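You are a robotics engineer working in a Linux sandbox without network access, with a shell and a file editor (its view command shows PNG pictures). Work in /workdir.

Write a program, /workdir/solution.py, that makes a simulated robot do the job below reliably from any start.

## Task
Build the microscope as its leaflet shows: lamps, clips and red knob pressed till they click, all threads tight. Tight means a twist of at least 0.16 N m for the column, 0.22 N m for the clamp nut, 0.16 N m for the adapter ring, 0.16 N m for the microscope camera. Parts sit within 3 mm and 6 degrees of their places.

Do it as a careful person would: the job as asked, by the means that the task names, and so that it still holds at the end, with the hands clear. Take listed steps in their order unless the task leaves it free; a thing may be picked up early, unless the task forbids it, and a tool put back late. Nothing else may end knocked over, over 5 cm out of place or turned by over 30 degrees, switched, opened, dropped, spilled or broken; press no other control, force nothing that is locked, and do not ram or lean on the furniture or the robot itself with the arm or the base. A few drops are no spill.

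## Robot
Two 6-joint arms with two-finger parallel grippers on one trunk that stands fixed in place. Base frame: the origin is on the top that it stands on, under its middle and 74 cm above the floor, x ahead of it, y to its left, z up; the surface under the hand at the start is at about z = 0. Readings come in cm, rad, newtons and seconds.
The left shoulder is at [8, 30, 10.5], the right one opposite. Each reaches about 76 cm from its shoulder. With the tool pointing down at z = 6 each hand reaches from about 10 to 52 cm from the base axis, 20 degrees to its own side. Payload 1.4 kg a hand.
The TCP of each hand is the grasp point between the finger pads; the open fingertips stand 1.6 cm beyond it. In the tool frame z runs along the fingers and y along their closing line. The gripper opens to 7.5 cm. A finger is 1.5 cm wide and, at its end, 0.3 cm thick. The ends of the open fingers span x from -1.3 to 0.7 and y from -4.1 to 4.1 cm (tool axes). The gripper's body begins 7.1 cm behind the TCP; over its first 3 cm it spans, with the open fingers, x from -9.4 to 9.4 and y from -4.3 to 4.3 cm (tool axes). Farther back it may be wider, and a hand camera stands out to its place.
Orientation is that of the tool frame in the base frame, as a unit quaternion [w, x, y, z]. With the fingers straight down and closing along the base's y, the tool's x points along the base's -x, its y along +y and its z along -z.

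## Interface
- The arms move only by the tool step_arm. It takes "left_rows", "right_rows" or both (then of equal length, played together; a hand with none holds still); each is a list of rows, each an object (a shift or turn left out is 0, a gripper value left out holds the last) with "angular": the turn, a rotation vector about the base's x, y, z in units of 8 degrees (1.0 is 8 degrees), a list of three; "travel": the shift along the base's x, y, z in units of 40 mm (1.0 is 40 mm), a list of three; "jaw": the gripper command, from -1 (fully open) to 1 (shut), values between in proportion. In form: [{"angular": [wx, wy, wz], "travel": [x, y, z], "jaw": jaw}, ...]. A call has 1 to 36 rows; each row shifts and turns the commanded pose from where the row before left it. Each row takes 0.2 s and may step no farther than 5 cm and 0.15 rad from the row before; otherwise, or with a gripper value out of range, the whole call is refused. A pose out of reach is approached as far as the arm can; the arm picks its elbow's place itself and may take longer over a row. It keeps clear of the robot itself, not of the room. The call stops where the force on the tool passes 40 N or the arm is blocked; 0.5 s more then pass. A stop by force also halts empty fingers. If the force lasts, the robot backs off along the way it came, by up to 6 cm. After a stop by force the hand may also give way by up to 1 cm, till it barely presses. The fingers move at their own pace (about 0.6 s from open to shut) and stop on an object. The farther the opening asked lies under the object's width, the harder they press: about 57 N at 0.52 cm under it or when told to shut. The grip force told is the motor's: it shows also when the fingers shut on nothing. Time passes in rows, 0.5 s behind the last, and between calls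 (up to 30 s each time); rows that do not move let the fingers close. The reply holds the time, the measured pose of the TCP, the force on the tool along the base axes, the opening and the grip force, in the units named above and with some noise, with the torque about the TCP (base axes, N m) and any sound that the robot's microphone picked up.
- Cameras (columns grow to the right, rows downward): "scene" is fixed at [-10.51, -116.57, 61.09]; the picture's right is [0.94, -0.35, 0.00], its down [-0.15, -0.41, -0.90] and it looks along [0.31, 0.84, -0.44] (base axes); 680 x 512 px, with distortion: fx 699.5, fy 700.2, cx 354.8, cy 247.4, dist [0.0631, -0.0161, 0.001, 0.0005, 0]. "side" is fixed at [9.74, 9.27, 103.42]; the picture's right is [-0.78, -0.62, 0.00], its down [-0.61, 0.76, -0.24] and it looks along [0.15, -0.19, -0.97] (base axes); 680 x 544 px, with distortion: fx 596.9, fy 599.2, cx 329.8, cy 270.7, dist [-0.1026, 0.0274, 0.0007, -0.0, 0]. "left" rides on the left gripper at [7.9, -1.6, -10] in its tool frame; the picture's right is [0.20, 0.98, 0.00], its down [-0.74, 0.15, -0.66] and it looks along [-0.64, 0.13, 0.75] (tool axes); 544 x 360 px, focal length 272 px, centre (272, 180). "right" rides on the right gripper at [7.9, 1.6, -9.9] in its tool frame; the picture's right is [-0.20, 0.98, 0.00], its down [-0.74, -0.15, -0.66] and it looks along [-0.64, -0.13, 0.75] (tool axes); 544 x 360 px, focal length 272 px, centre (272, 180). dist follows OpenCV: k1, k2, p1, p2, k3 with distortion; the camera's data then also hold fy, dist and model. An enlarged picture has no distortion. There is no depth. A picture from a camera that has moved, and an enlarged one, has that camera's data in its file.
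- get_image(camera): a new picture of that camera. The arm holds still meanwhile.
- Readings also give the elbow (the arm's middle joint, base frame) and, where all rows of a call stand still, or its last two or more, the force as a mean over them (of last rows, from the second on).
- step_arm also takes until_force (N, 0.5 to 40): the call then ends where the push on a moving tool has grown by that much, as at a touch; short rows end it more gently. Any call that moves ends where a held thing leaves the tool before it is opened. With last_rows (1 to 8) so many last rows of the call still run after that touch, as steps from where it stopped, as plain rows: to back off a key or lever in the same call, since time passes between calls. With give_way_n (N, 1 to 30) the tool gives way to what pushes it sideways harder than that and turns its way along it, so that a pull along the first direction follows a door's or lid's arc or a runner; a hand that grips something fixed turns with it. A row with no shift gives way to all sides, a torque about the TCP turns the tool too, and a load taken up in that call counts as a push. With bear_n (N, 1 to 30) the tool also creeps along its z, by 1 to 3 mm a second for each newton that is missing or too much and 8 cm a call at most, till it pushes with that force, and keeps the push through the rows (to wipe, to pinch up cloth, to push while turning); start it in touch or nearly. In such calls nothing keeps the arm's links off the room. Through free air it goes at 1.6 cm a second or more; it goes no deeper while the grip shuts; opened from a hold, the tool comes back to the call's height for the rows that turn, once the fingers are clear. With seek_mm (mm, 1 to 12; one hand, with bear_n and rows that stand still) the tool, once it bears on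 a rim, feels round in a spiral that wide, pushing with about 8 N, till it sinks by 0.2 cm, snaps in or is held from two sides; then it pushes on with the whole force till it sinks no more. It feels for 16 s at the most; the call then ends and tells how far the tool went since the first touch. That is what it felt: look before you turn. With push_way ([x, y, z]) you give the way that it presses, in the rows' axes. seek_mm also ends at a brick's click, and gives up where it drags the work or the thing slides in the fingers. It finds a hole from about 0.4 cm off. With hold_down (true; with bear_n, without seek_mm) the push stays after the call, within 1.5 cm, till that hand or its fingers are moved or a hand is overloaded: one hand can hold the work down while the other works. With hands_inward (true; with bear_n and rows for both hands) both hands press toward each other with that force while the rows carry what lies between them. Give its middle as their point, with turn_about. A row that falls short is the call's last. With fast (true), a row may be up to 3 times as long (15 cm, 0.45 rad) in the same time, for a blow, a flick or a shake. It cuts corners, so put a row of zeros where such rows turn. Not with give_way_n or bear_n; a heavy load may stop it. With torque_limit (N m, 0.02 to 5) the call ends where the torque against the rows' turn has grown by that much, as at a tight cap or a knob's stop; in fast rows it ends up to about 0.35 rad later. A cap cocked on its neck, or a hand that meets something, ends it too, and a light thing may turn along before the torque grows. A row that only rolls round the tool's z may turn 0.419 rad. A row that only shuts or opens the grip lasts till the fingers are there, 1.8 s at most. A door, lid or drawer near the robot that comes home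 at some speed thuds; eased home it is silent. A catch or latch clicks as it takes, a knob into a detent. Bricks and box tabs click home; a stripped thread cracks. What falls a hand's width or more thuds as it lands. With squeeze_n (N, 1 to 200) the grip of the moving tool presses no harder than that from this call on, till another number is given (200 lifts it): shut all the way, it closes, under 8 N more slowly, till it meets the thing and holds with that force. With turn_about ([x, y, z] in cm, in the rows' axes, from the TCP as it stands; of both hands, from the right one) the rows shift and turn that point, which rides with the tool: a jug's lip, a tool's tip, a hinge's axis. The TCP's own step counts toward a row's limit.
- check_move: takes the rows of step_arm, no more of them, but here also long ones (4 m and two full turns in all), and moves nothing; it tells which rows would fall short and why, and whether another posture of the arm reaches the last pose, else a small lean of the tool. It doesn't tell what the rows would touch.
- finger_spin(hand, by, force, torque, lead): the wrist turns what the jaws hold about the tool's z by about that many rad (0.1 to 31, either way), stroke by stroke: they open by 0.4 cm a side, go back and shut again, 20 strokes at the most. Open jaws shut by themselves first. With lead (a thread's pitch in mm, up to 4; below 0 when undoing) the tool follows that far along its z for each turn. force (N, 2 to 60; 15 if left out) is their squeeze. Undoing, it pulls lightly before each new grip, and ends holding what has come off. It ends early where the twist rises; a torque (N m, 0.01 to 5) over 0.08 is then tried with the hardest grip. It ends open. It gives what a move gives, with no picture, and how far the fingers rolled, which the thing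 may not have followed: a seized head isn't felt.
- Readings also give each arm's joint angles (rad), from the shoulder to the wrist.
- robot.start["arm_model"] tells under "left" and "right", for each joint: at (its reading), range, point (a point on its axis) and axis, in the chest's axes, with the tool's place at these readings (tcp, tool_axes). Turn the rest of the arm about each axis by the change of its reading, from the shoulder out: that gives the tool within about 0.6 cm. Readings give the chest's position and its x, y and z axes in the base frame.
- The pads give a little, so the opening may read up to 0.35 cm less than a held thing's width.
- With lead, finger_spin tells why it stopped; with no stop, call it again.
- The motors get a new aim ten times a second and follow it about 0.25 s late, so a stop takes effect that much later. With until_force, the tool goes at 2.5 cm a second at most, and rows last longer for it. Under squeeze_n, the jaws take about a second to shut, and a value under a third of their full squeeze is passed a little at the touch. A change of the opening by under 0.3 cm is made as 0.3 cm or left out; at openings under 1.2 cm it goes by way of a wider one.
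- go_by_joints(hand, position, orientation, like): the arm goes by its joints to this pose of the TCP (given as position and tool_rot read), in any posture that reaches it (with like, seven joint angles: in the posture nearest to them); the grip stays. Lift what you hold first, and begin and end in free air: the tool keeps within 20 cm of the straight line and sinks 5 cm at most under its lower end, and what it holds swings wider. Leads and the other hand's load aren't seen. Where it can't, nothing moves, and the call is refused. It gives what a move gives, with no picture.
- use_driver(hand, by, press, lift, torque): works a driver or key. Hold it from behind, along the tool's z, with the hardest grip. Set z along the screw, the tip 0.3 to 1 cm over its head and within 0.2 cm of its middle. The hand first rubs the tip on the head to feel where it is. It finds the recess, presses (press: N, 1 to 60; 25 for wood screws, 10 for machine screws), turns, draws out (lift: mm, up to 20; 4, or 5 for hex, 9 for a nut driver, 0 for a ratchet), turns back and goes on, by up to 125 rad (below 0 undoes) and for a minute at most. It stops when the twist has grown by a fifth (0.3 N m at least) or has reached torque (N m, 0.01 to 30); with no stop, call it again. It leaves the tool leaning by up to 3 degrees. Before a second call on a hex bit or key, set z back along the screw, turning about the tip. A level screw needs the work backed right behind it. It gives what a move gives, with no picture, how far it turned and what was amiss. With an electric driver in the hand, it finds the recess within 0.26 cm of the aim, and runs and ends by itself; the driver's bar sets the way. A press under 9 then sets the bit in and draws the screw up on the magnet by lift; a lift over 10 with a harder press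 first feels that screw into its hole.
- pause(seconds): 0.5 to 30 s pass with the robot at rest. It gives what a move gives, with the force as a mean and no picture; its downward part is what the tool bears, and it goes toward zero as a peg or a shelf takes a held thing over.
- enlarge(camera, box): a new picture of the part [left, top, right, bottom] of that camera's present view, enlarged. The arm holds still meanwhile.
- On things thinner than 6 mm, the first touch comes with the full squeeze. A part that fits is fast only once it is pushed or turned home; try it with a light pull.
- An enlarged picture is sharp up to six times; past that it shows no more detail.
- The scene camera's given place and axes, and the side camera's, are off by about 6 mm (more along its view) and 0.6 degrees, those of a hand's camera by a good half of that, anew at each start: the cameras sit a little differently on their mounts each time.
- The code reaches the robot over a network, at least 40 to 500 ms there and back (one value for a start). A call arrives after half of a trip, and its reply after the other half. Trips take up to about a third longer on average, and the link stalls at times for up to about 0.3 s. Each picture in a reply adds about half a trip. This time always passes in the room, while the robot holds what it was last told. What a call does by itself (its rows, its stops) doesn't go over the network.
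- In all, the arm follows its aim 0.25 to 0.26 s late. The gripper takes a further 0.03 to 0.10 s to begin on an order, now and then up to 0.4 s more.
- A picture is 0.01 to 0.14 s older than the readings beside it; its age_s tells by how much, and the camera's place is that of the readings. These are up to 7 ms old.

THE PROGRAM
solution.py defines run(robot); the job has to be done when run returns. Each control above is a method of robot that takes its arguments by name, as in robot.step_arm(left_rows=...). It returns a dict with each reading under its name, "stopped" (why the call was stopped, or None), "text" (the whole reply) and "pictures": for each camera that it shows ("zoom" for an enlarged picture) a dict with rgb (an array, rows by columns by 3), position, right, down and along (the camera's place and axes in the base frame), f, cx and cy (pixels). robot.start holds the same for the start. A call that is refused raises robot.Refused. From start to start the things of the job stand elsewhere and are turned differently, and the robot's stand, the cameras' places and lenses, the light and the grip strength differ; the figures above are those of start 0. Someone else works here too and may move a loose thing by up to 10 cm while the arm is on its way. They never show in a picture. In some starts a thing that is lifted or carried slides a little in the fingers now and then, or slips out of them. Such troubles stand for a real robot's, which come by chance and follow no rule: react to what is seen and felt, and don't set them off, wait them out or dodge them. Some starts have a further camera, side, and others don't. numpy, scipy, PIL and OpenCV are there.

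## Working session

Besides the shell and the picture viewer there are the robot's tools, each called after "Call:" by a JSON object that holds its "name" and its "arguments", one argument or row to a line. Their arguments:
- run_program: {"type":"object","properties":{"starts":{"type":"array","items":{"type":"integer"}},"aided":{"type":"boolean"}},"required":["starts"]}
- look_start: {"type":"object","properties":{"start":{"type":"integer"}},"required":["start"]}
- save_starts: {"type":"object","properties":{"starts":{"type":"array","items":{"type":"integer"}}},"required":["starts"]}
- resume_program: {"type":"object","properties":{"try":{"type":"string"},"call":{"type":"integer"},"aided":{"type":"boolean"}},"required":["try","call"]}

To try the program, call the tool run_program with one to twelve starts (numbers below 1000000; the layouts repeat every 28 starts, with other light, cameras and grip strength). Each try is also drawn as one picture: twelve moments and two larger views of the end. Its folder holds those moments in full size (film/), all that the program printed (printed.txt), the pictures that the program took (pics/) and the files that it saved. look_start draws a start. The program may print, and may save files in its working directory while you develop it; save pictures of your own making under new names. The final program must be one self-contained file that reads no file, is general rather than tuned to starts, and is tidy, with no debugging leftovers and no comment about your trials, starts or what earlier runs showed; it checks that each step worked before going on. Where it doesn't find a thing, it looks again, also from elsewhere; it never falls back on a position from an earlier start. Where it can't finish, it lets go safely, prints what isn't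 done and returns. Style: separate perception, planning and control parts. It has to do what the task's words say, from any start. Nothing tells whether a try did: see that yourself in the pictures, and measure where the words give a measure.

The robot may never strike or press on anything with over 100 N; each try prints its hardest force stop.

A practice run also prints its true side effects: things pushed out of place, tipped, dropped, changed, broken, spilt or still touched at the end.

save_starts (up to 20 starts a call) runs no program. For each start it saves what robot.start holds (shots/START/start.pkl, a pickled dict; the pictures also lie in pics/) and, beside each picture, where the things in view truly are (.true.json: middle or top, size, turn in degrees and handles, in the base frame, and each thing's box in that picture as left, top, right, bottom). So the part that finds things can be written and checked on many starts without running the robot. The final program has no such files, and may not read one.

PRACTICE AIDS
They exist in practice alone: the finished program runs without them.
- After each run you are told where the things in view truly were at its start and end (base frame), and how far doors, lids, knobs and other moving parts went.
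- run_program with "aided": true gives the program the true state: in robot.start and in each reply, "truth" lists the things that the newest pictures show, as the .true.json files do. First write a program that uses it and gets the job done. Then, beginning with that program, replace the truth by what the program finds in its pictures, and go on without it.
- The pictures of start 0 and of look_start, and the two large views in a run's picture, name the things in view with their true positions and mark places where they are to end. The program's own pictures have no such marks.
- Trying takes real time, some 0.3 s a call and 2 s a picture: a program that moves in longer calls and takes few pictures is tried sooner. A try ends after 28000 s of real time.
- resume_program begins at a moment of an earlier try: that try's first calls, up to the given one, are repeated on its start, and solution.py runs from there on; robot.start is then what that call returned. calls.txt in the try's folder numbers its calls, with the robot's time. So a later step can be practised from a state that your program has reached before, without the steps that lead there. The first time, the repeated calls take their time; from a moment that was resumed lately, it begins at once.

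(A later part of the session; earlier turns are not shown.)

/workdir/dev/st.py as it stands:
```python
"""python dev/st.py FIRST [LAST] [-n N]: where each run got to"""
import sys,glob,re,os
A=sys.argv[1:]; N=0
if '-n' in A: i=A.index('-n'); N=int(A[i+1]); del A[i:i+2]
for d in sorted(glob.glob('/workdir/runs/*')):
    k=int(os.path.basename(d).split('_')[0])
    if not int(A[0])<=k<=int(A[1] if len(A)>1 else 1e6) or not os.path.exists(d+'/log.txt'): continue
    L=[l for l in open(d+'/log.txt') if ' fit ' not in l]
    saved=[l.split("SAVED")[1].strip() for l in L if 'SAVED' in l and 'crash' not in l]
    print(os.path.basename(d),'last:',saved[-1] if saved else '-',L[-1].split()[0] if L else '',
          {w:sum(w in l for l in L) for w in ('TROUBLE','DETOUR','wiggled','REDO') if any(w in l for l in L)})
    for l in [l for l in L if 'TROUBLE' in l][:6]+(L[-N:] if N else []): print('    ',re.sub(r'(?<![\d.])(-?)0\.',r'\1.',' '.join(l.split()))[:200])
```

Call:
{"name": "run_program", "arguments": {
  "starts": [12,13,14,15,16,17,18,20,21,22]
}}

```text
start 12: the program ran to its end; ended at 2171 s after 1214 calls; force stops 0; side effects: none; picture: runs/046_start12/film.png
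truly, at the start (base frame, cm): microscope base middle [35.5, -6.1, 2.0], turned -92.0 degrees; stage plate middle [26.8, -38.7, 1.8], turned -94.0 degrees; collar middle [23.8, 18.1, 0.6], turned -102.0 degrees; lamp bracket middle [30.0, 8.2, 1.0], turned -94.0 degrees; ring light middle [44.4, -20.5, 1.1], turned -65.0 degrees; spacer tube middle [31.8, 15.4, 2.3], turned -81.0 degrees; focus arm middle [30.8, -21.3, 2.0], turned -90.0 degrees; screen bracket middle [43.5, 13.7, 0.9], turned -87.0 degrees; brass washer middle [29.0, -30.6, 1.7], turned -94.0 degrees; zoom lens middle [34.0, 21.4, 4.8], turned -85.0 degrees; small monitor middle [42.2, -40.7, 4.4], turned -94.0 degrees; stage clip middle [35.2, -39.7, 1.9], turned -94.0 degrees; spot lamp middle [35.3, -30.0, 4.4], turned -94.0 degrees; stage clip middle [34.9, -44.2, 1.9], turned -94.0 degrees; spot lamp middle [35.0, -34.7, 4.4], turned -94.0 degrees; dimmer knob middle [37.0, 16.3, 0.9], turned -90.0 degrees
truly, at the end (base frame, cm): microscope base middle [35.5, -6.2, 2.0], turned -93.0 degrees; stage plate middle [33.0, -6.2, 2.3], turned 41.0 degrees; collar middle [43.0, -6.6, 8.2], turned -159.0 degrees; lamp bracket middle [37.2, -6.2, 9.8], turned -93.0 degrees; ring light middle [33.1, -6.0, 10.1], turned -84.0 degrees; spacer tube middle [43.0, -6.6, 13.0], turned -114.0 degrees; focus arm middle [37.5, -6.3, 17.2], turned -93.0 degrees; screen bracket middle [42.7, -13.4, 20.2], turned -92.0 degrees; brass washer middle [42.9, -6.5, 21.0], turned -99.0 degrees; zoom lens middle [32.9, -6.1, 17.0], turned 103.0 degrees; small monitor middle [42.6, -15.9, 23.5], turned -92.0 degrees; stage clip middle [35.6, -4.0, 3.1], turned -92.0 degrees; spot lamp middle [38.8, -0.5, 5.6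], turned -93.0 degrees; stage clip middle [35.4, -8.4, 3.1], turned -93.0 degrees; spot lamp middle [38.3, -12.1, 5.6], turned -94.0 degrees; dimmer knob middle [26.7, -11.6, 3.2], turned -121.0 degrees

start 13: the program ran to its end; ended at 2143 s after 1122 calls; force stops 0; side effects: none; picture: runs/046_start13/film.png
truly, at the start (base frame, cm): microscope base middle [29.3, -8.0, 2.0], turned -86.0 degrees; stage plate middle [28.9, -39.1, 1.8], turned -85.0 degrees; collar middle [14.2, 6.8, 0.6], turned -76.0 degrees; lamp bracket middle [31.6, 6.6, 1.0], turned -87.0 degrees; ring light middle [46.0, -21.0, 1.1], turned -97.0 degrees; spacer tube middle [27.7, 15.0, 2.3], turned -72.0 degrees; focus arm middle [29.6, -21.2, 2.0], turned -90.0 degrees; screen bracket middle [46.3, 3.7, 0.9], turned -98.0 degrees; brass washer middle [29.8, -30.8, 1.7], turned -85.0 degrees; zoom lens middle [37.7, 27.0, 4.8], turned -107.0 degrees; small monitor middle [44.3, -38.9, 4.4], turned -85.0 degrees; stage clip middle [37.3, -39.0, 1.9], turned -85.0 degrees; spot lamp middle [36.0, -29.3, 4.4], turned -85.0 degrees; stage clip middle [37.6, -43.4, 1.9], turned -85.0 degrees; spot lamp middle [36.4, -34.0, 4.4], turned -85.0 degrees; dimmer knob middle [33.3, 14.8, 0.9], turned -80.0 degrees
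truly, at the end (base frame, cm): microscope base middle [29.3, -8.0, 2.0], turned -86.0 degrees; stage plate middle [26.8, -8.1, 2.3], turned 46.0 degrees; collar middle [36.8, -7.5, 8.2], turned -139.0 degrees; lamp bracket middle [31.0, -7.8, 9.8], turned -87.0 degrees; ring light middle [26.8, -8.0, 10.1], turned -65.0 degrees; spacer tube middle [36.8, -7.5, 13.0], turned -159.0 degrees; focus arm middle [31.3, -7.8, 17.2], turned -87.0 degrees; screen bracket middle [37.3, -14.3, 20.1], turned -86.0 degrees; brass washer middle [36.8, -7.5, 21.0], turned -47.0 degrees; zoom lens middle [26.8, -8.0, 17.0], turned 33.0 degrees; small monitor middle [37.5, -16.9, 23.4], turned -85.0 degrees; stage clip middle [29.2, -5.8, 3.1], turned -86.0 degrees; spot lamp middle [32.0, -2.0, 5.6], turned -86.0 degrees; stage clip middle [29.4, -10.2, 3.1], turned -86.0 degrees; spot lamp middle [32.7, -13.5, 5.6], turned -86.0 degrees; dimmer knob middle [21.2, -14.3, 3.2], turned 157.0 degrees

start 14: the program ran to its end; ended at 1352 s after 325 calls; force stops 0; side effects: none; picture: runs/046_start14/film.png
truly, at the start (base frame, cm): microscope base middle [35.4, -6.3, 2.0], turned -86.0 degrees; stage plate middle [32.4, -37.7, 1.8], turned -93.0 degrees; collar middle [13.1, 2.8, 0.6], turned -61.0 degrees; lamp bracket middle [29.3, 8.9, 1.0], turned -92.0 degrees; ring light middle [44.2, -20.0, 1.1], turned -97.0 degrees; spacer tube middle [31.3, 15.6, 2.3], turned -86.0 degrees; focus arm middle [30.7, -21.3, 2.0], turned -89.0 degrees; screen bracket middle [45.0, 17.0, 0.9], turned -107.0 degrees; brass washer middle [34.4, -29.6, 1.7], turned -93.0 degrees; zoom lens middle [31.4, 23.4, 4.8], turned -85.0 degrees; small monitor middle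 [47.7, -39.4, 4.4], turned -93.0 degrees; stage clip middle [40.7, -38.6, 1.9], turned -93.0 degrees; spot lamp middle [40.7, -28.9, 4.4], turned -93.0 degrees; stage clip middle [40.5, -43.1, 1.9], turned -93.0 degrees; spot lamp middle [40.5, -33.6, 4.4], turned -93.0 degrees; dimmer knob middle [37.2, 17.4, 0.9], turned -96.0 degrees
truly, at the end (base frame, cm): microscope base middle [35.4, -6.3, 2.0], turned -86.0 degrees; stage plate middle [32.9, -6.4, 2.3], turned 33.0 degrees; collar middle [13.1, 2.8, 0.6], turned -61.0 degrees; lamp bracket middle [29.3, 8.9, 1.0], turned -92.0 degrees; ring light middle [44.2, -20.0, 1.1], turned -97.0 degrees; spacer tube middle [39.6, 4.4, 2.3], turned -43.0 degrees; focus arm middle [30.7, -21.3, 2.0], turned -89.0 degrees; screen bracket middle [45.0, 17.0, 0.9], turned -107.0 degrees; brass washer middle [34.4, -29.6, 1.7], turned -93.0 degrees; zoom lens middle [31.4, 23.4, 4.8], turned -85.0 degrees; small monitor middle [47.7, -39.4, 4.4], turned -93.0 degrees; stage clip middle [35.5, -3.1, 3.2], turned -120.0 degrees; spot lamp middle [40.7, -28.9, 4.4], turned -93.0 degrees; stage clip middle [40.5, -43.1, 1.9], turned -93.0 degrees; spot lamp middle [40.5, -33.6, 4.4], turned -93.0 degrees; dimmer knob middle [27.3, -12.6, 3.2], turned 165.0 degrees
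CRASH 325 RuntimeError('cut off') ['m:build:16', 'm:persist:206', 'd:keep:32']

start 15: the program ran to its end; ended at 255 s after 187 calls; force stops 0; side effects: none; picture: runs/046_start15/film.png
truly, at the start (base frame, cm): microscope base middle [31.6, -10.4, 2.0], turned -90.0 degrees; stage plate middle [18.5, -46.4, 1.8], turned -78.0 degrees; collar middle [19.9, 11.2, 0.6], turned -103.0 degrees; lamp bracket middle [24.8, 3.7, 1.0], turned -92.0 degrees; ring light middle [38.4, -26.7, 1.1], turned -86.0 degrees; spacer tube middle [13.7, -1.0, 2.3], turned -124.0 degrees; focus arm middle [20.4, -24.8, 2.0], turned -108.0 degrees; screen bracket middle [39.2, 7.9, 0.9], turned -88.0 degrees; brass washer middle [18.3, -38.0, 1.7], turned -78.0 degrees; zoom lens middle [26.3, 17.8, 4.8], turned -77.0 degrees; small monitor middle [33.7, -44.1, 4.4], turned -78.0 degrees; stage clip middle [26.8, -45.1, 1.9], turned -78.0 degrees; spot lamp middle [24.3, -35.7, 4.4], turned -78.0 degrees; stage clip middle [27.7, -49.5, 1.9], turned -78.0 degrees; spot lamp middle [25.3, -40.3, 4.4], turned -78.0 degrees; dimmer knob middle [33.9, 12.5, 0.9], turned -108.0 degrees
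truly, at the end (base frame, cm): microscope base middle [31.6, -10.4, 2.0], turned -90.0 degrees; stage plate middle [29.1, -10.4, 2.3], turned 53.0 degrees; collar middle [19.9, 11.2, 0.6], turned -103.0 degrees; lamp bracket middle [24.8, 3.7, 1.0], turned -92.0 degrees; ring light middle [38.4, -26.7, 1.1], turned -86.0 degrees; spacer tube middle [13.7, -1.0, 2.3], turned -124.0 degrees; focus arm middle [20.4, -24.8, 2.0], turned -108.0 degrees; screen bracket middle [39.2, 7.9, 0.9], turned -88.0 degrees; brass washer middle [18.3, -38.0, 1.7], turned -78.0 degrees; zoom lens middle [26.3, 17.8, 4.8], turned -77.0 degrees; small monitor middle [33.7, -44.1, 4.4], turned -78.0 degrees; stage clip middle [31.5, -8.2, 3.1], turned -89.0 degrees; spot lamp middle [24.3, -35.7, 4.4], turned -78.0 degrees; stage clip middle [31.5, -12.6, 3.1], turned -90.0 degrees; spot lamp middle [25.2, -40.3, 4.4], turned -78.0 degrees; dimmer knob middle [23.1, -16.2, 3.2], turned -41.0 degrees
CRASH 187 RuntimeError('cut off') ['m:build:16', 'm:persist:206', 'd:keep:32']

start 16: the program ran to its end; ended at 327 s after 199 calls; force stops 0; side effects: none; picture: runs/046_start16/film.png
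truly, at the start (base frame, cm): microscope base middle [36.2, -8.0, 2.0], turned -87.0 degrees; stage plate middle [19.7, -42.5, 1.8], turned -91.0 degrees; collar middle [12.5, 5.8, 0.6], turned -91.0 degrees; lamp bracket middle [31.1, 7.1, 1.0], turned -80.0 degrees; ring light middle [37.6, -26.1, 1.1], turned -84.0 degrees; spacer tube middle [30.3, 15.4, 2.3], turned -127.0 degrees; focus arm middle [25.2, -24.0, 2.0], turned -77.0 degrees; screen bracket middle [44.1, 11.7, 0.9], turned -91.0 degrees; brass washer middle [21.5, -34.4, 1.7], turned -91.0 degrees; zoom lens middle [33.9, 23.5, 4.8], turned -76.0 degrees; small monitor middle [35.0, -43.9, 4.4], turned -91.0 degrees; stage clip middle [28.0, -43.2, 1.9], turned -91.0 degrees; spot lamp middle [27.8, -33.5, 4.4], turned -91.0 degrees; stage clip middle [27.9, -47.7, 1.9], turned -91.0 degrees; spot lamp middle [27.7, -38.2, 4.4], turned -91.0 degrees; dimmer knob middle [38.3, 16.0, 0.9], turned -94.0 degrees
truly, at the end (base frame, cm): microscope base middle [36.2, -8.0, 2.0], turned -87.0 degrees; stage plate middle [33.7, -8.2, 2.3], turned 57.0 degrees; collar middle [12.5, 5.8, 0.6], turned -91.0 degrees; lamp bracket middle [31.1, 7.1, 1.0], turned -80.0 degrees; ring light middle [37.6, -26.1, 1.1], turned -84.0 degrees; spacer tube middle [30.3, 15.4, 2.3], turned -127.0 degrees; focus arm middle [25.2, -24.0, 2.0], turned -77.0 degrees; screen bracket middle [44.1, 11.7, 0.9], turned -91.0 degrees; brass washer middle [21.5, -34.4, 1.7], turned -91.0 degrees; zoom lens middle [33.9, 23.5, 4.8], turned -76.0 degrees; small monitor middle [35.0, -43.9, 4.4], turned -91.0 degrees; stage clip middle [36.1, -5.9, 3.1], turned -86.0 degrees; spot lamp middle [27.8, -33.5, 4.4], turned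 -91.0 degrees; stage clip middle [36.3, -10.2, 3.1], turned -86.0 degrees; spot lamp middle [27.7, -38.2, 4.4], turned -91.0 degrees; dimmer knob middle [28.1, -14.3, 3.2], turned -108.0 degrees
CRASH 199 RuntimeError('cut off') ['m:build:16', 'm:persist:206', 'd:keep:32']

start 17: the program ran to its end; ended at 2356 s after 1242 calls; force stops 0; side effects: none; picture: runs/046_start17/film.png
truly, at the start (base frame, cm): microscope base middle [30.4, -7.2, 2.0], turned -86.0 degrees; stage plate middle [27.9, -39.9, 1.8], turned -80.0 degrees; collar middle [15.4, 3.3, 0.6], turned -80.0 degrees; lamp bracket middle [29.3, 7.8, 1.0], turned -89.0 degrees; ring light middle [43.3, -20.2, 1.1], turned -90.0 degrees; spacer tube middle [28.0, 18.0, 2.3], turned -72.0 degrees; focus arm middle [29.1, -20.4, 2.0], turned -90.0 degrees; screen bracket middle [46.1, 9.4, 0.9], turned -90.0 degrees; brass washer middle [28.1, -31.6, 1.7], turned -80.0 degrees; zoom lens middle [41.6, 26.4, 4.8], turned -87.0 degrees; small monitor middle [43.2, -38.3, 4.4], turned -80.0 degrees; stage clip middle [36.2, -39.0, 1.9], turned -80.0 degrees; spot lamp middle [34.1, -29.5, 4.4], turned -80.0 degrees; stage clip middle [37.0, -43.4, 1.9], turned -80.0 degrees; spot lamp middle [34.9, -34.1, 4.4], turned -80.0 degrees; dimmer knob middle [36.3, 15.4, 0.9], turned -77.0 degrees
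truly, at the end (base frame, cm): microscope base middle [30.4, -7.2, 2.0], turned -86.0 degrees; stage plate middle [28.0, -7.3, 2.3], turned 33.0 degrees; collar middle [37.9, -6.7, 8.2], turned -131.0 degrees; lamp bracket middle [32.1, -7.0, 9.8], turned -87.0 degrees; ring light middle [28.0, -7.3, 10.2], turned -45.0 degrees; spacer tube middle [37.9, -6.7, 13.0], turned -122.0 degrees; focus arm middle [32.5, -7.0, 17.2], turned -87.0 degrees; screen bracket middle [38.4, -13.5, 20.1], turned -86.0 degrees; brass washer middle [38.0, -6.7, 21.0], turned -96.0 degrees; zoom lens middle [27.9, -7.2, 17.0], turned 112.0 degrees; small monitor middle [38.6, -16.1, 23.4], turned -86.0 degrees; stage clip middle [30.3, -5.0, 3.1], turned -86.0 degrees; spot lamp middle [33.1, -1.2, 5.6], turned -87.0 degrees; stage clip middle [30.6, -9.4, 3.1], turned -86.0 degrees; spot lamp middle [33.8, -12.8, 5.6], turned -86.0 degrees; dimmer knob middle [22.3, -13.5, 3.2], turned 157.0 degrees

start 18: the program ran to its end; ended at 2377 s after 1236 calls; force stops 0; side effects: none; picture: runs/046_start18/film.png
truly, at the start (base frame, cm): microscope base middle [33.9, -7.3, 2.0], turned -87.0 degrees; stage plate middle [31.4, -38.2, 1.8], turned -98.0 degrees; collar middle [18.0, 10.4, 0.6], turned -103.0 degrees; lamp bracket middle [30.1, 8.2, 1.0], turned -83.0 degrees; ring light middle [44.1, -20.8, 1.1], turned -91.0 degrees; spacer tube middle [30.4, 15.8, 2.3], turned -104.0 degrees; focus arm middle [28.4, -21.0, 2.0], turned -91.0 degrees; screen bracket middle [45.7, 12.8, 0.9], turned -92.0 degrees; brass washer middle [34.1, -30.3, 1.7], turned -98.0 degrees; zoom lens middle [32.3, 23.0, 4.8], turned -107.0 degrees; small monitor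 middle [46.4, -41.4, 4.4], turned -98.0 degrees; stage clip middle [39.6, -39.9, 1.9], turned -98.0 degrees; spot lamp middle [40.5, -30.2, 4.4], turned -98.0 degrees; stage clip middle [38.9, -44.4, 1.9], turned -98.0 degrees; spot lamp middle [39.8, -34.9, 4.4], turned -98.0 degrees; dimmer knob middle [38.2, 17.4, 0.9], turned -120.0 degrees
truly, at the end (base frame, cm): microscope base middle [33.9, -7.3, 2.0], turned -87.0 degrees; stage plate middle [31.4, -7.5, 2.3], turned -3.0 degrees; collar middle [41.4, -6.9, 8.2], turned -166.0 degrees; lamp bracket middle [35.6, -7.3, 9.8], turned -87.0 degrees; ring light middle [31.5, -7.5, 10.1], turned -131.0 degrees; spacer tube middle [41.4, -6.9, 13.0], turned -153.0 degrees; focus arm middle [36.0, -7.2, 17.2], turned -87.0 degrees; screen bracket middle [41.7, -13.8, 20.2], turned -87.0 degrees; brass washer middle [41.4, -6.9, 21.0], turned -84.0 degrees; zoom lens middle [31.4, -7.5, 17.0], turned -34.0 degrees; small monitor middle [41.8, -16.3, 23.5], turned -87.0 degrees; stage clip middle [33.8, -5.1, 3.1], turned -87.0 degrees; spot lamp middle [36.7, -1.4, 5.6], turned -88.0 degrees; stage clip middle [34.0, -9.5, 3.1], turned -87.0 degrees; spot lamp middle [37.2, -12.9, 5.6], turned -88.0 degrees; dimmer knob middle [25.7, -13.5, 3.2], turned 138.0 degrees

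start 20: the program ran to its end; ended at 2353 s after 1335 calls; force stops 0; side effects: none; picture: runs/046_start20/film.png
truly, at the start (base frame, cm): microscope base middle [29.7, -8.0, 2.0], turned -90.0 degrees; stage plate middle [22.6, -39.4, 1.8], turned -100.0 degrees; collar middle [25.5, 14.6, 0.6], turned -82.0 degrees; lamp bracket middle [31.6, 5.6, 1.0], turned -88.0 degrees; ring light middle [35.5, -21.2, 1.1], turned -91.0 degrees; spacer tube middle [30.7, 15.4, 2.3], turned -93.0 degrees; focus arm middle [22.3, -22.4, 2.0], turned -89.0 degrees; screen bracket middle [45.7, 14.2, 0.9], turned -95.0 degrees; brass washer middle [25.6, -31.6, 1.7], turned -100.0 degrees; zoom lens middle [38.2, 27.2, 4.8], turned -116.0 degrees; small monitor middle [37.6, -43.1, 4.4], turned -100.0 degrees; stage clip middle [30.7, -41.4, 1.9], turned -100.0 degrees; spot lamp middle [32.0, -31.8, 4.4], turned -100.0 degrees; stage clip middle [29.9, -45.8, 1.9], turned -100.0 degrees; spot lamp middle [31.2, -36.4, 4.4], turned -100.0 degrees; dimmer knob middle [37.2, 13.8, 0.9], turned -107.0 degrees
truly, at the end (base frame, cm): microscope base middle [29.7, -8.0, 2.0], turned -90.0 degrees; stage plate middle [27.2, -7.9, 2.3], turned -68.0 degrees; collar middle [37.1, -8.0, 8.2], turned -83.0 degrees; lamp bracket middle [31.4, -8.0, 9.8], turned -90.0 degrees; ring light middle [27.1, -8.0, 10.1], turned -152.0 degrees; spacer tube middle [37.1, -8.0, 13.0], turned -158.0 degrees; focus arm middle [31.7, -8.0, 17.2], turned -91.0 degrees; screen bracket middle [37.0, -14.9, 20.2], turned -91.0 degrees; brass washer middle [37.1, -8.0, 21.0], turned -123.0 degrees; zoom lens middle [27.1, -8.0, 17.0], turned 129.0 degrees; small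 monitor middle [37.0, -17.4, 23.4], turned -90.0 degrees; stage clip middle [29.7, -5.8, 3.1], turned -90.0 degrees; spot lamp middle [32.8, -2.2, 5.6], turned -91.0 degrees; stage clip middle [29.6, -10.2, 3.1], turned -91.0 degrees; spot lamp middle [32.7, -13.8, 5.6], turned -90.0 degrees; dimmer knob middle [21.1, -13.7, 3.2], turned 143.0 degrees

start 21: the program ran to its end; ended at 2294 s after 1209 calls; force stops 0; side effects: none; picture: runs/046_start21/film.png
truly, at the start (base frame, cm): microscope base middle [29.7, -6.0, 2.0], turned -89.0 degrees; stage plate middle [28.1, -38.3, 1.8], turned -93.0 degrees; collar middle [13.7, 11.0, 0.6], turned -88.0 degrees; lamp bracket middle [28.6, 8.0, 1.0], turned -91.0 degrees; ring light middle [39.6, -19.4, 1.1], turned -81.0 degrees; spacer tube middle [28.8, 18.9, 2.3], turned -117.0 degrees; focus arm middle [21.3, -20.4, 2.0], turned -106.0 degrees; screen bracket middle [42.3, 17.4, 0.9], turned -80.0 degrees; brass washer middle [30.2, -30.2, 1.7], turned -93.0 degrees; zoom lens middle [35.1, 22.0, 4.8], turned -80.0 degrees; small monitor middle [43.4, -40.1, 4.4], turned -93.0 degrees; stage clip middle [36.4, -39.2, 1.9], turned -93.0 degrees; spot lamp middle [36.5, -29.5, 4.4], turned -93.0 degrees; stage clip middle [36.2, -43.7, 1.9], turned -93.0 degrees; spot lamp middle [36.3, -34.2, 4.4], turned -93.0 degrees; dimmer knob middle [36.5, 16.6, 0.9], turned -90.0 degrees
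truly, at the end (base frame, cm): microscope base middle [29.7, -6.1, 2.0], turned -90.0 degrees; stage plate middle [27.2, -6.1, 2.3], turned 19.0 degrees; collar middle [37.2, -6.0, 8.2], turned -170.0 degrees; lamp bracket middle [31.4, -6.0, 9.8], turned -90.0 degrees; ring light middle [27.1, -6.0, 10.1], turned -50.0 degrees; spacer tube middle [37.1, -6.0, 13.0], turned -169.0 degrees; focus arm middle [31.7, -6.1, 17.2], turned -89.0 degrees; screen bracket middle [37.1, -12.9, 20.2], turned -90.0 degrees; brass washer middle [37.1, -6.0, 21.0], turned -52.0 degrees; zoom lens middle [27.1, -6.2, 17.0], turned -73.0 degrees; small monitor middle [37.1, -15.4, 23.5], turned -90.0 degrees; stage clip middle [29.6, -3.9, 3.1], turned -89.0 degrees; spot lamp middle [32.6, -0.3, 5.6], turned -89.0 degrees; stage clip middle [29.7, -8.3, 3.1], turned -89.0 degrees; spot lamp middle [32.7, -11.9, 5.6], turned -90.0 degrees; dimmer knob middle [21.2, -12.0, 3.2], turned -106.0 degrees

start 22: the program ran to its end; ended at 2259 s after 1206 calls; force stops 0; side effects: none; picture: runs/046_start22/film.png
truly, at the start (base frame, cm): microscope base middle [29.2, -6.7, 2.0], turned -86.0 degrees; stage plate middle [23.7, -40.6, 1.8], turned -78.0 degrees; collar middle [12.6, 6.9, 0.6], turned -110.0 degrees; lamp bracket middle [31.5, 8.3, 1.0], turned -86.0 degrees; ring light middle [42.5, -20.5, 1.1], turned -89.0 degrees; spacer tube middle [24.2, 19.2, 2.3], turned -103.0 degrees; focus arm middle [29.5, -20.6, 2.0], turned -90.0 degrees; screen bracket middle [44.4, 15.5, 0.9], turned -89.0 degrees; brass washer middle [23.6, -32.2, 1.7], turned -78.0 degrees; zoom lens middle [36.2, 22.8, 4.8], turned -87.0 degrees; small monitor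 middle [39.0, -38.4, 4.4], turned -78.0 degrees; stage clip middle [32.0, -39.4, 1.9], turned -78.0 degrees; spot lamp middle [29.6, -30.0, 4.4], turned -78.0 degrees; stage clip middle [32.9, -43.8, 1.9], turned -78.0 degrees; spot lamp middle [30.5, -34.6, 4.4], turned -78.0 degrees; dimmer knob middle [31.1, 17.0, 0.9], turned -87.0 degrees
truly, at the end (base frame, cm): microscope base middle [29.2, -6.6, 2.0], turned -86.0 degrees; stage plate middle [26.7, -6.8, 2.3], turned 49.0 degrees; collar middle [36.7, -6.1, 8.2], turned -170.0 degrees; lamp bracket middle [30.9, -6.4, 9.8], turned -87.0 degrees; ring light middle [26.7, -6.7, 10.1], turned -128.0 degrees; spacer tube middle [36.7, -6.1, 13.0], turned 161.0 degrees; focus arm middle [31.2, -6.4, 17.2], turned -87.0 degrees; screen bracket middle [37.1, -13.0, 20.2], turned -86.0 degrees; brass washer middle [36.6, -6.1, 21.0], turned -149.0 degrees; zoom lens middle [26.7, -6.7, 17.0], turned -30.0 degrees; small monitor middle [37.3, -15.5, 23.5], turned -86.0 degrees; stage clip middle [29.1, -4.5, 3.1], turned -85.0 degrees; spot lamp middle [31.9, -0.6, 5.6], turned -87.0 degrees; stage clip middle [29.4, -8.8, 3.1], turned -87.0 degrees; spot lamp middle [32.6, -12.2, 5.6], turned -86.0 degrees; dimmer knob middle [21.1, -13.0, 3.2], turned -63.0 degrees
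```

```bash
cd /workdir && python dev/st.py 46 -n 6 2>&1 | head -150
```

```text
046_start12 last: monitor wall 3981 cpu 323 1212 {'TROUBLE': 2, 'DETOUR': 2, 'wiggled': 1, 'REDO': 1}
     774 TROUBLE the left hand was stopped: the arm can't take that pose from this posture
     1145 TROUBLE no free path for the right arm
     1202 nudged [-.06 .02 -.22 -.4 .25 .49] [ .33 -.39 1.29]
     1204 squaring [-.05 .04 -.16 -.3 .26 .63]
     1207 let go [-.05 .04 -.16 -.3 .26 .63]
     1208 END monitor [ .05 -.02 -.17 1.92 -.13 -.32]
     1212 ARMS [-.34 -.06 .48] [.19 .18 .32]
     1212 SAVED monitor wall 3981 cpu 323
046_start13 last: monitor wall 3597 cpu 310 1120 {'TROUBLE': 1, 'DETOUR': 1, 'wiggled': 2}
     441 TROUBLE the right arm was stopped on its way: stopped in row 8 (right hand): the held thing left the tool; the commanded pose is now the measured one
     1109 nudged [-.13 .06 -.22 .2 .52 .23] [ . -.01 .07]
     1111 squaring [-.07 .05 -.09 .44 .38 .14]
     1114 let go [-.07 .05 -.09 .44 .38 .14]
     1116 END monitor [-.01 .05 -.04 .62 -.26 -.02]
     1120 ARMS [-.85 -.82 .38] [.21 .22 .3 ]
     1120 SAVED monitor wall 3597 cpu 310
046_start14 last: trouble325 wall 2284 cpu 1061 325 {'TROUBLE': 4, 'REDO': 2}
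     206 TROUBLE the clip 1 is not where it should be
     317 TROUBLE no way to take the clip 1
     321 TROUBLE no way to take the clip 1
     325 TROUBLE no way to take the clip 1
     317 SAVED trouble317 wall 2271 cpu 1056
     321 TROUBLE no way to take the clip 1
     321 SAVED trouble321 wall 2279 cpu 1059
     325 TROUBLE no way to take the clip 1
     325 SAVED trouble325 wall 2284 cpu 1061
     325 SAVED crash wall 2284 cpu 1061
046_start15 last: trouble187 wall 521 cpu 65 187 {'TROUBLE': 4}
     175 TROUBLE no way to take the lamp 1
     179 TROUBLE no way to take the lamp 1
     183 TROUBLE no way to take the lamp 1
     187 TROUBLE no way to take the lamp 1
     179 SAVED trouble179 wall 508 cpu 62
     183 TROUBLE no way to take the lamp 1
     183 SAVED trouble183 wall 514 cpu 63
     187 TROUBLE no way to take the lamp 1
     187 SAVED trouble187 wall 521 cpu 65
     187 SAVED crash wall 521 cpu 65
046_start16 last: trouble199 wall 609 cpu 75 199 {'TROUBLE': 4}
     187 TROUBLE no way to take the lamp 1
     191 TROUBLE no way to take the lamp 1
     195 TROUBLE no way to take the lamp 1
     199 TROUBLE no way to take the lamp 1
     191 SAVED trouble191 wall 593 cpu 69
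     195 TROUBLE no way to take the lamp 1
     195 SAVED trouble195 wall 602 cpu 72
     199 TROUBLE no way to take the lamp 1
     199 SAVED trouble199 wall 609 cpu 75
     199 SAVED crash wall 609 cpu 75
046_start17 last: monitor wall 4730 cpu 341 1240 {'TROUBLE': 3, 'DETOUR': 1, 'wiggled': 2}
     368 TROUBLE the lamp bracket is not where it should be
     1048 TROUBLE the camera doesn't get tight
     1168 TROUBLE the monitor is not where it should be
     1227 squaring [-.14 .11 -.21 -1.33 .64 .49]
     1230 let go [-.14 .11 -.21 -1.33 .64 .49]
     1232 END monitor [-.06 .01 -.2 .62 -.13 .29]
     1236 ARMS [-.67 -1.25 1.1 ] [.2 .19 .33]
     1240 ARMS [-.61 -1.05 .95] [.15 .14 .28]
     1240 SAVED monitor wall 4730 cpu 341
046_start18 last: monitor wall 4434 cpu 365 1234 {'TROUBLE': 3, 'DETOUR': 2}
     367 TROUBLE the right arm was stopped on its way: stopped in row 5 (right hand): the held thing left the tool; the commanded pose is now the measured one
     467 TROUBLE the right arm was stopped on its way: stopped in row 9 (right hand): the held thing left the tool; the commanded pose is now the measured one
     1067 TROUBLE the focus arm is not where it should be
     1224 lowered .20 [-.01 .1 .12 -.04 .12 .15] [ 4.2 -3.2 1.2]
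     1226 squaring [.03 .1 .08 .21 .14 .07]
     1229 let go [.03 .1 .08 .21 .14 .07]
     1230 END monitor [ .11 -.01 -.04 .78 -.9 -.95]
     1234 ARMS [.35 .42 .09] [.21 .21 .29]
     1234 SAVED monitor wall 4434 cpu 365
046_start20 last: monitor wall 4509 cpu 379 1333 {'TROUBLE': 2, 'DETOUR': 2, 'wiggled': 4, 'REDO': 1}
     538 TROUBLE the spacer is not where it should be
     594 TROUBLE the right hand was stopped: stopped in row 4 (right hand): the held thing left the tool; the commanded pose is now the measured one
     1320 squaring [-.01 -. .36 .69 -.21 .19]
     1323 let go [-.01 -. .36 .69 -.21 .19]
     1325 END monitor [-.02 .01 -.17 .8 -.21 .24]
     1329 ARMS [ .27 -.39 -.17] [.19 .19 .36]
     1333 ARMS [ .33 -.38 -.16] [.15 .17 .3 ]
     1333 SAVED monitor wall 4509 cpu 379
046_start21 last: monitor wall 4118 cpu 346 1207 {'TROUBLE': 2, 'DETOUR': 5, 'wiggled': 1, 'REDO': 1}
     556 TROUBLE the screen bracket is not where it should be
     561 TROUBLE the screen bracket is not where it should be
     1191 remeasured right 0 [-. -.03 .06 .27 .29 .76]
     1194 remeasured left 1 [-.01 -.02 .02 .28 -.23 .75]
     1196 squaring [-. -.01 .02 .22 -.39 .71]
     1200 squaring [-.02 -.02 .02 .25 -.3 .16]
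     1207 ARMS [-.54 .4 -.67] [.22 .2 .31]
     1207 SAVED monitor wall 4118 cpu 346
046_start22 last: monitor wall 4003 cpu 333 1204 {'DETOUR': 2, 'wiggled': 4}
     1193 lowered .00 [-.03 .06 .21 .02 .12 .06] [ 1.4 -1.1 . ]
     1195 squaring [-.05 .06 .25 .08 .15 .03]
     1198 let go [-.05 .06 .25 .08 .15 .03]
     1200 END monitor [-.02 .07 -.12 .03 -.36 -.04]
     1204 ARMS [-.81 -.71 .22] [.28 .23 .26]
     1204 SAVED monitor wall 4003 cpu 333
```

```bash
cd /workdir && wc -l src/*.py && cat dev/probe.py && cat dev/devrun.py
```

```text
   192 src/a_geometry.py
   236 src/b_solids.py
   197 src/c_kit.py
   187 src/d_sight.py
   191 src/e_belief.py
   239 src/f_find.py
   228 src/g_plan.py
   432 src/h_grasp.py
   168 src/i_control.py
   242 src/j_crew.py
   385 src/k_job.py
   192 src/l_screw.py
   229 src/m_build.py
  3118 total
import sys; sys.path.insert(0,'/workdir/dev')
from devrun import *
def run(robot):
    b=Builder(start(robot)); guard(b,b.build)
"""dev only: logging, overlays, checkpoints"""
import sys,os,time,pickle,traceback; sys.path[:0]=['/workdir/dev','/workdir/src']
from rec import Rec
from m_build import *
np.set_printoptions(suppress=True,precision=2,linewidth=200)
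class D: pass
def log(*w):
    D.f.write(f'{D.rec.n-1+D.n0} '+' '.join('%.2f'%x if isinstance(x,float) else str(x) for x in w)+'\n'); D.f.flush()
def overlay(eyes,view,name,fit):
    view.dev=getattr(view,'dev',[]); sh=shape_of(name)
    o=Outline(view,sh,fit.place,eyes.belief.things([name]),300) if fit.count else None
    if o is not None and len(o.points):
        px=view.project(apply(fit.place,o.points)); D.rec.note(n=view.n,name=name,camera=view.camera,place=fit.place,share=fit.share,tools={h:(eyes.belief.place(h+" fingers"),eyes.belief.opening[h]) for h in SIDE},px=px.astype(np.float32),ok=np.abs(o.match(px,2*fit.tolerance))<fit.tolerance)
def start(robot,n0=0):
    D.rec=Rec(robot); D.f=open('log.txt','w'); D.t0=time.time(); D.n0=n0
    for m in list(sys.modules.values()):
        if getattr(m,'__file__',None) and '/workdir/src/' in m.__file__: m.log=log; m.checkpoint=keep
    om,ov=Eyes.measure,Eyes.view
    def view(s,*a):
        v=ov(s,*a); v.n=D.rec.n-1; return v
    def measure(s,v,name,*a,**k):
        f=om(s,v,name,*a,**k)
        if f.count: log('   fit',v.hand[0],name,f.count,'%.2f/%.1f'%(f.share,f.surprise),'' if f.sound else 'BAD'); overlay(s,v,name,f)
        return f
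    Eyes.view,Eyes.measure=view,measure
    return D.rec
def save(b,tag,**kw):
    pickle.dump(dict(belief=b.belief,weights={h:a.weight for h,a in b.arms.items()},arms={h:(a.aim,a.trim) for h,a in b.arms.items()},attrs={k:v for k,v in vars(b).items() if k not in('robot','belief','eyes','arms') and not callable(v)},call=D.rec.n-1+D.n0,**kw),open(f'state_{tag}.pkl','wb')); log('SAVED',tag,'wall %d cpu %d'%(time.time()-D.t0,time.process_time()))
def keep(b,tag):
    save(b,tag if tag!='trouble' else 'trouble%d'%(D.rec.n-1+D.n0))
    D.bad=getattr(D,'bad',0)+1 if tag=='trouble' else 0
    if D.bad>3 or time.time()-D.t0>getattr(D,'limit',7200): raise RuntimeError('cut off')
def resume(robot,run,tag,call=None):
    """belief from a checkpoint; robot.start is the reply of that call"""
    import glob
    d=sorted(glob.glob('/workdir/runs/'+(run.replace('.','_start') if '.' in run else run+'*')))[-1]
    S=pickle.load(open(f'{d}/state_{tag}.pkl','rb')); S['call']=call or S['call']; open('n0','w').write(str(S['call']))
    S['belief'].lost=getattr(S['belief'],'lost',set()); S['attrs'].setdefault('sought',{})
    robot=start(robot,S['call']); b=Builder(robot,S['belief'])
    for k,v in S.get('attrs',{}).items(): setattr(b,k,v)
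    for h,(aim,trim) in S.get('arms',{}).items(): b.arms[h].aim,b.arms[h].trim=aim,trim
    for h,w in S.get('weights',{}).items(): b.arms[h].weight=w
    if b.load:
        l=b.load; old=l.grip; l.part=PARTS[l.name]; l.grip=l.planned.grip=min(l.part.grips,key=lambda g:abs(g.width-old.width)+abs(g.tip-old.tip)+np.abs(np.subtract(g.at,old.at)).sum())
    return robot,b,b.belief,S
def heard(r): return [l for l in r['text'].split('\n') if not l.startswith(('left_','right_','time','chest','left joints','right joints','stops so'))]
def guard(b,f):
    try: f()
    except Exception as e:
        save(b,'crash'); tb=traceback.extract_tb(e.__traceback__); print('CRASH',D.rec.n-1+D.n0,repr(e),[f'{os.path.basename(t.filename)[:1]}:{t.name}:{t.lineno}' for t in tb[1:]])
def replay_aims(b,run,call):
    """bring the arms' aims from the checkpoint that `run` began with up to its call `call`"""
    import glob; from rec import load
    d=sorted(glob.glob('/workdir/runs/'+(run.replace('.','_start') if '.' in run else run+'*')))[-1]; n0=int(open(d+'/n0').read()); open('n0','w').write(str(call)); D.n0=call
    for n,name,kw,r in load(d):
        if name!='step_arm' or n+n0>call: continue
        for h,a in b.arms.items():
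            for w in kw.get(h+'_rows',[]): a.aim=pose(a.aim[:3,3]+4*np.array(w.get('travel',[0,0,0])),rot(np.array(w.get('angular',[0,0,0]))*8*DEG)@a.aim[:3,:3])
            if r['stopped'] and h+'_rows' in kw: a.aim=chain(h,np.delete(r[h+'_joint angles'],2))[0]
```

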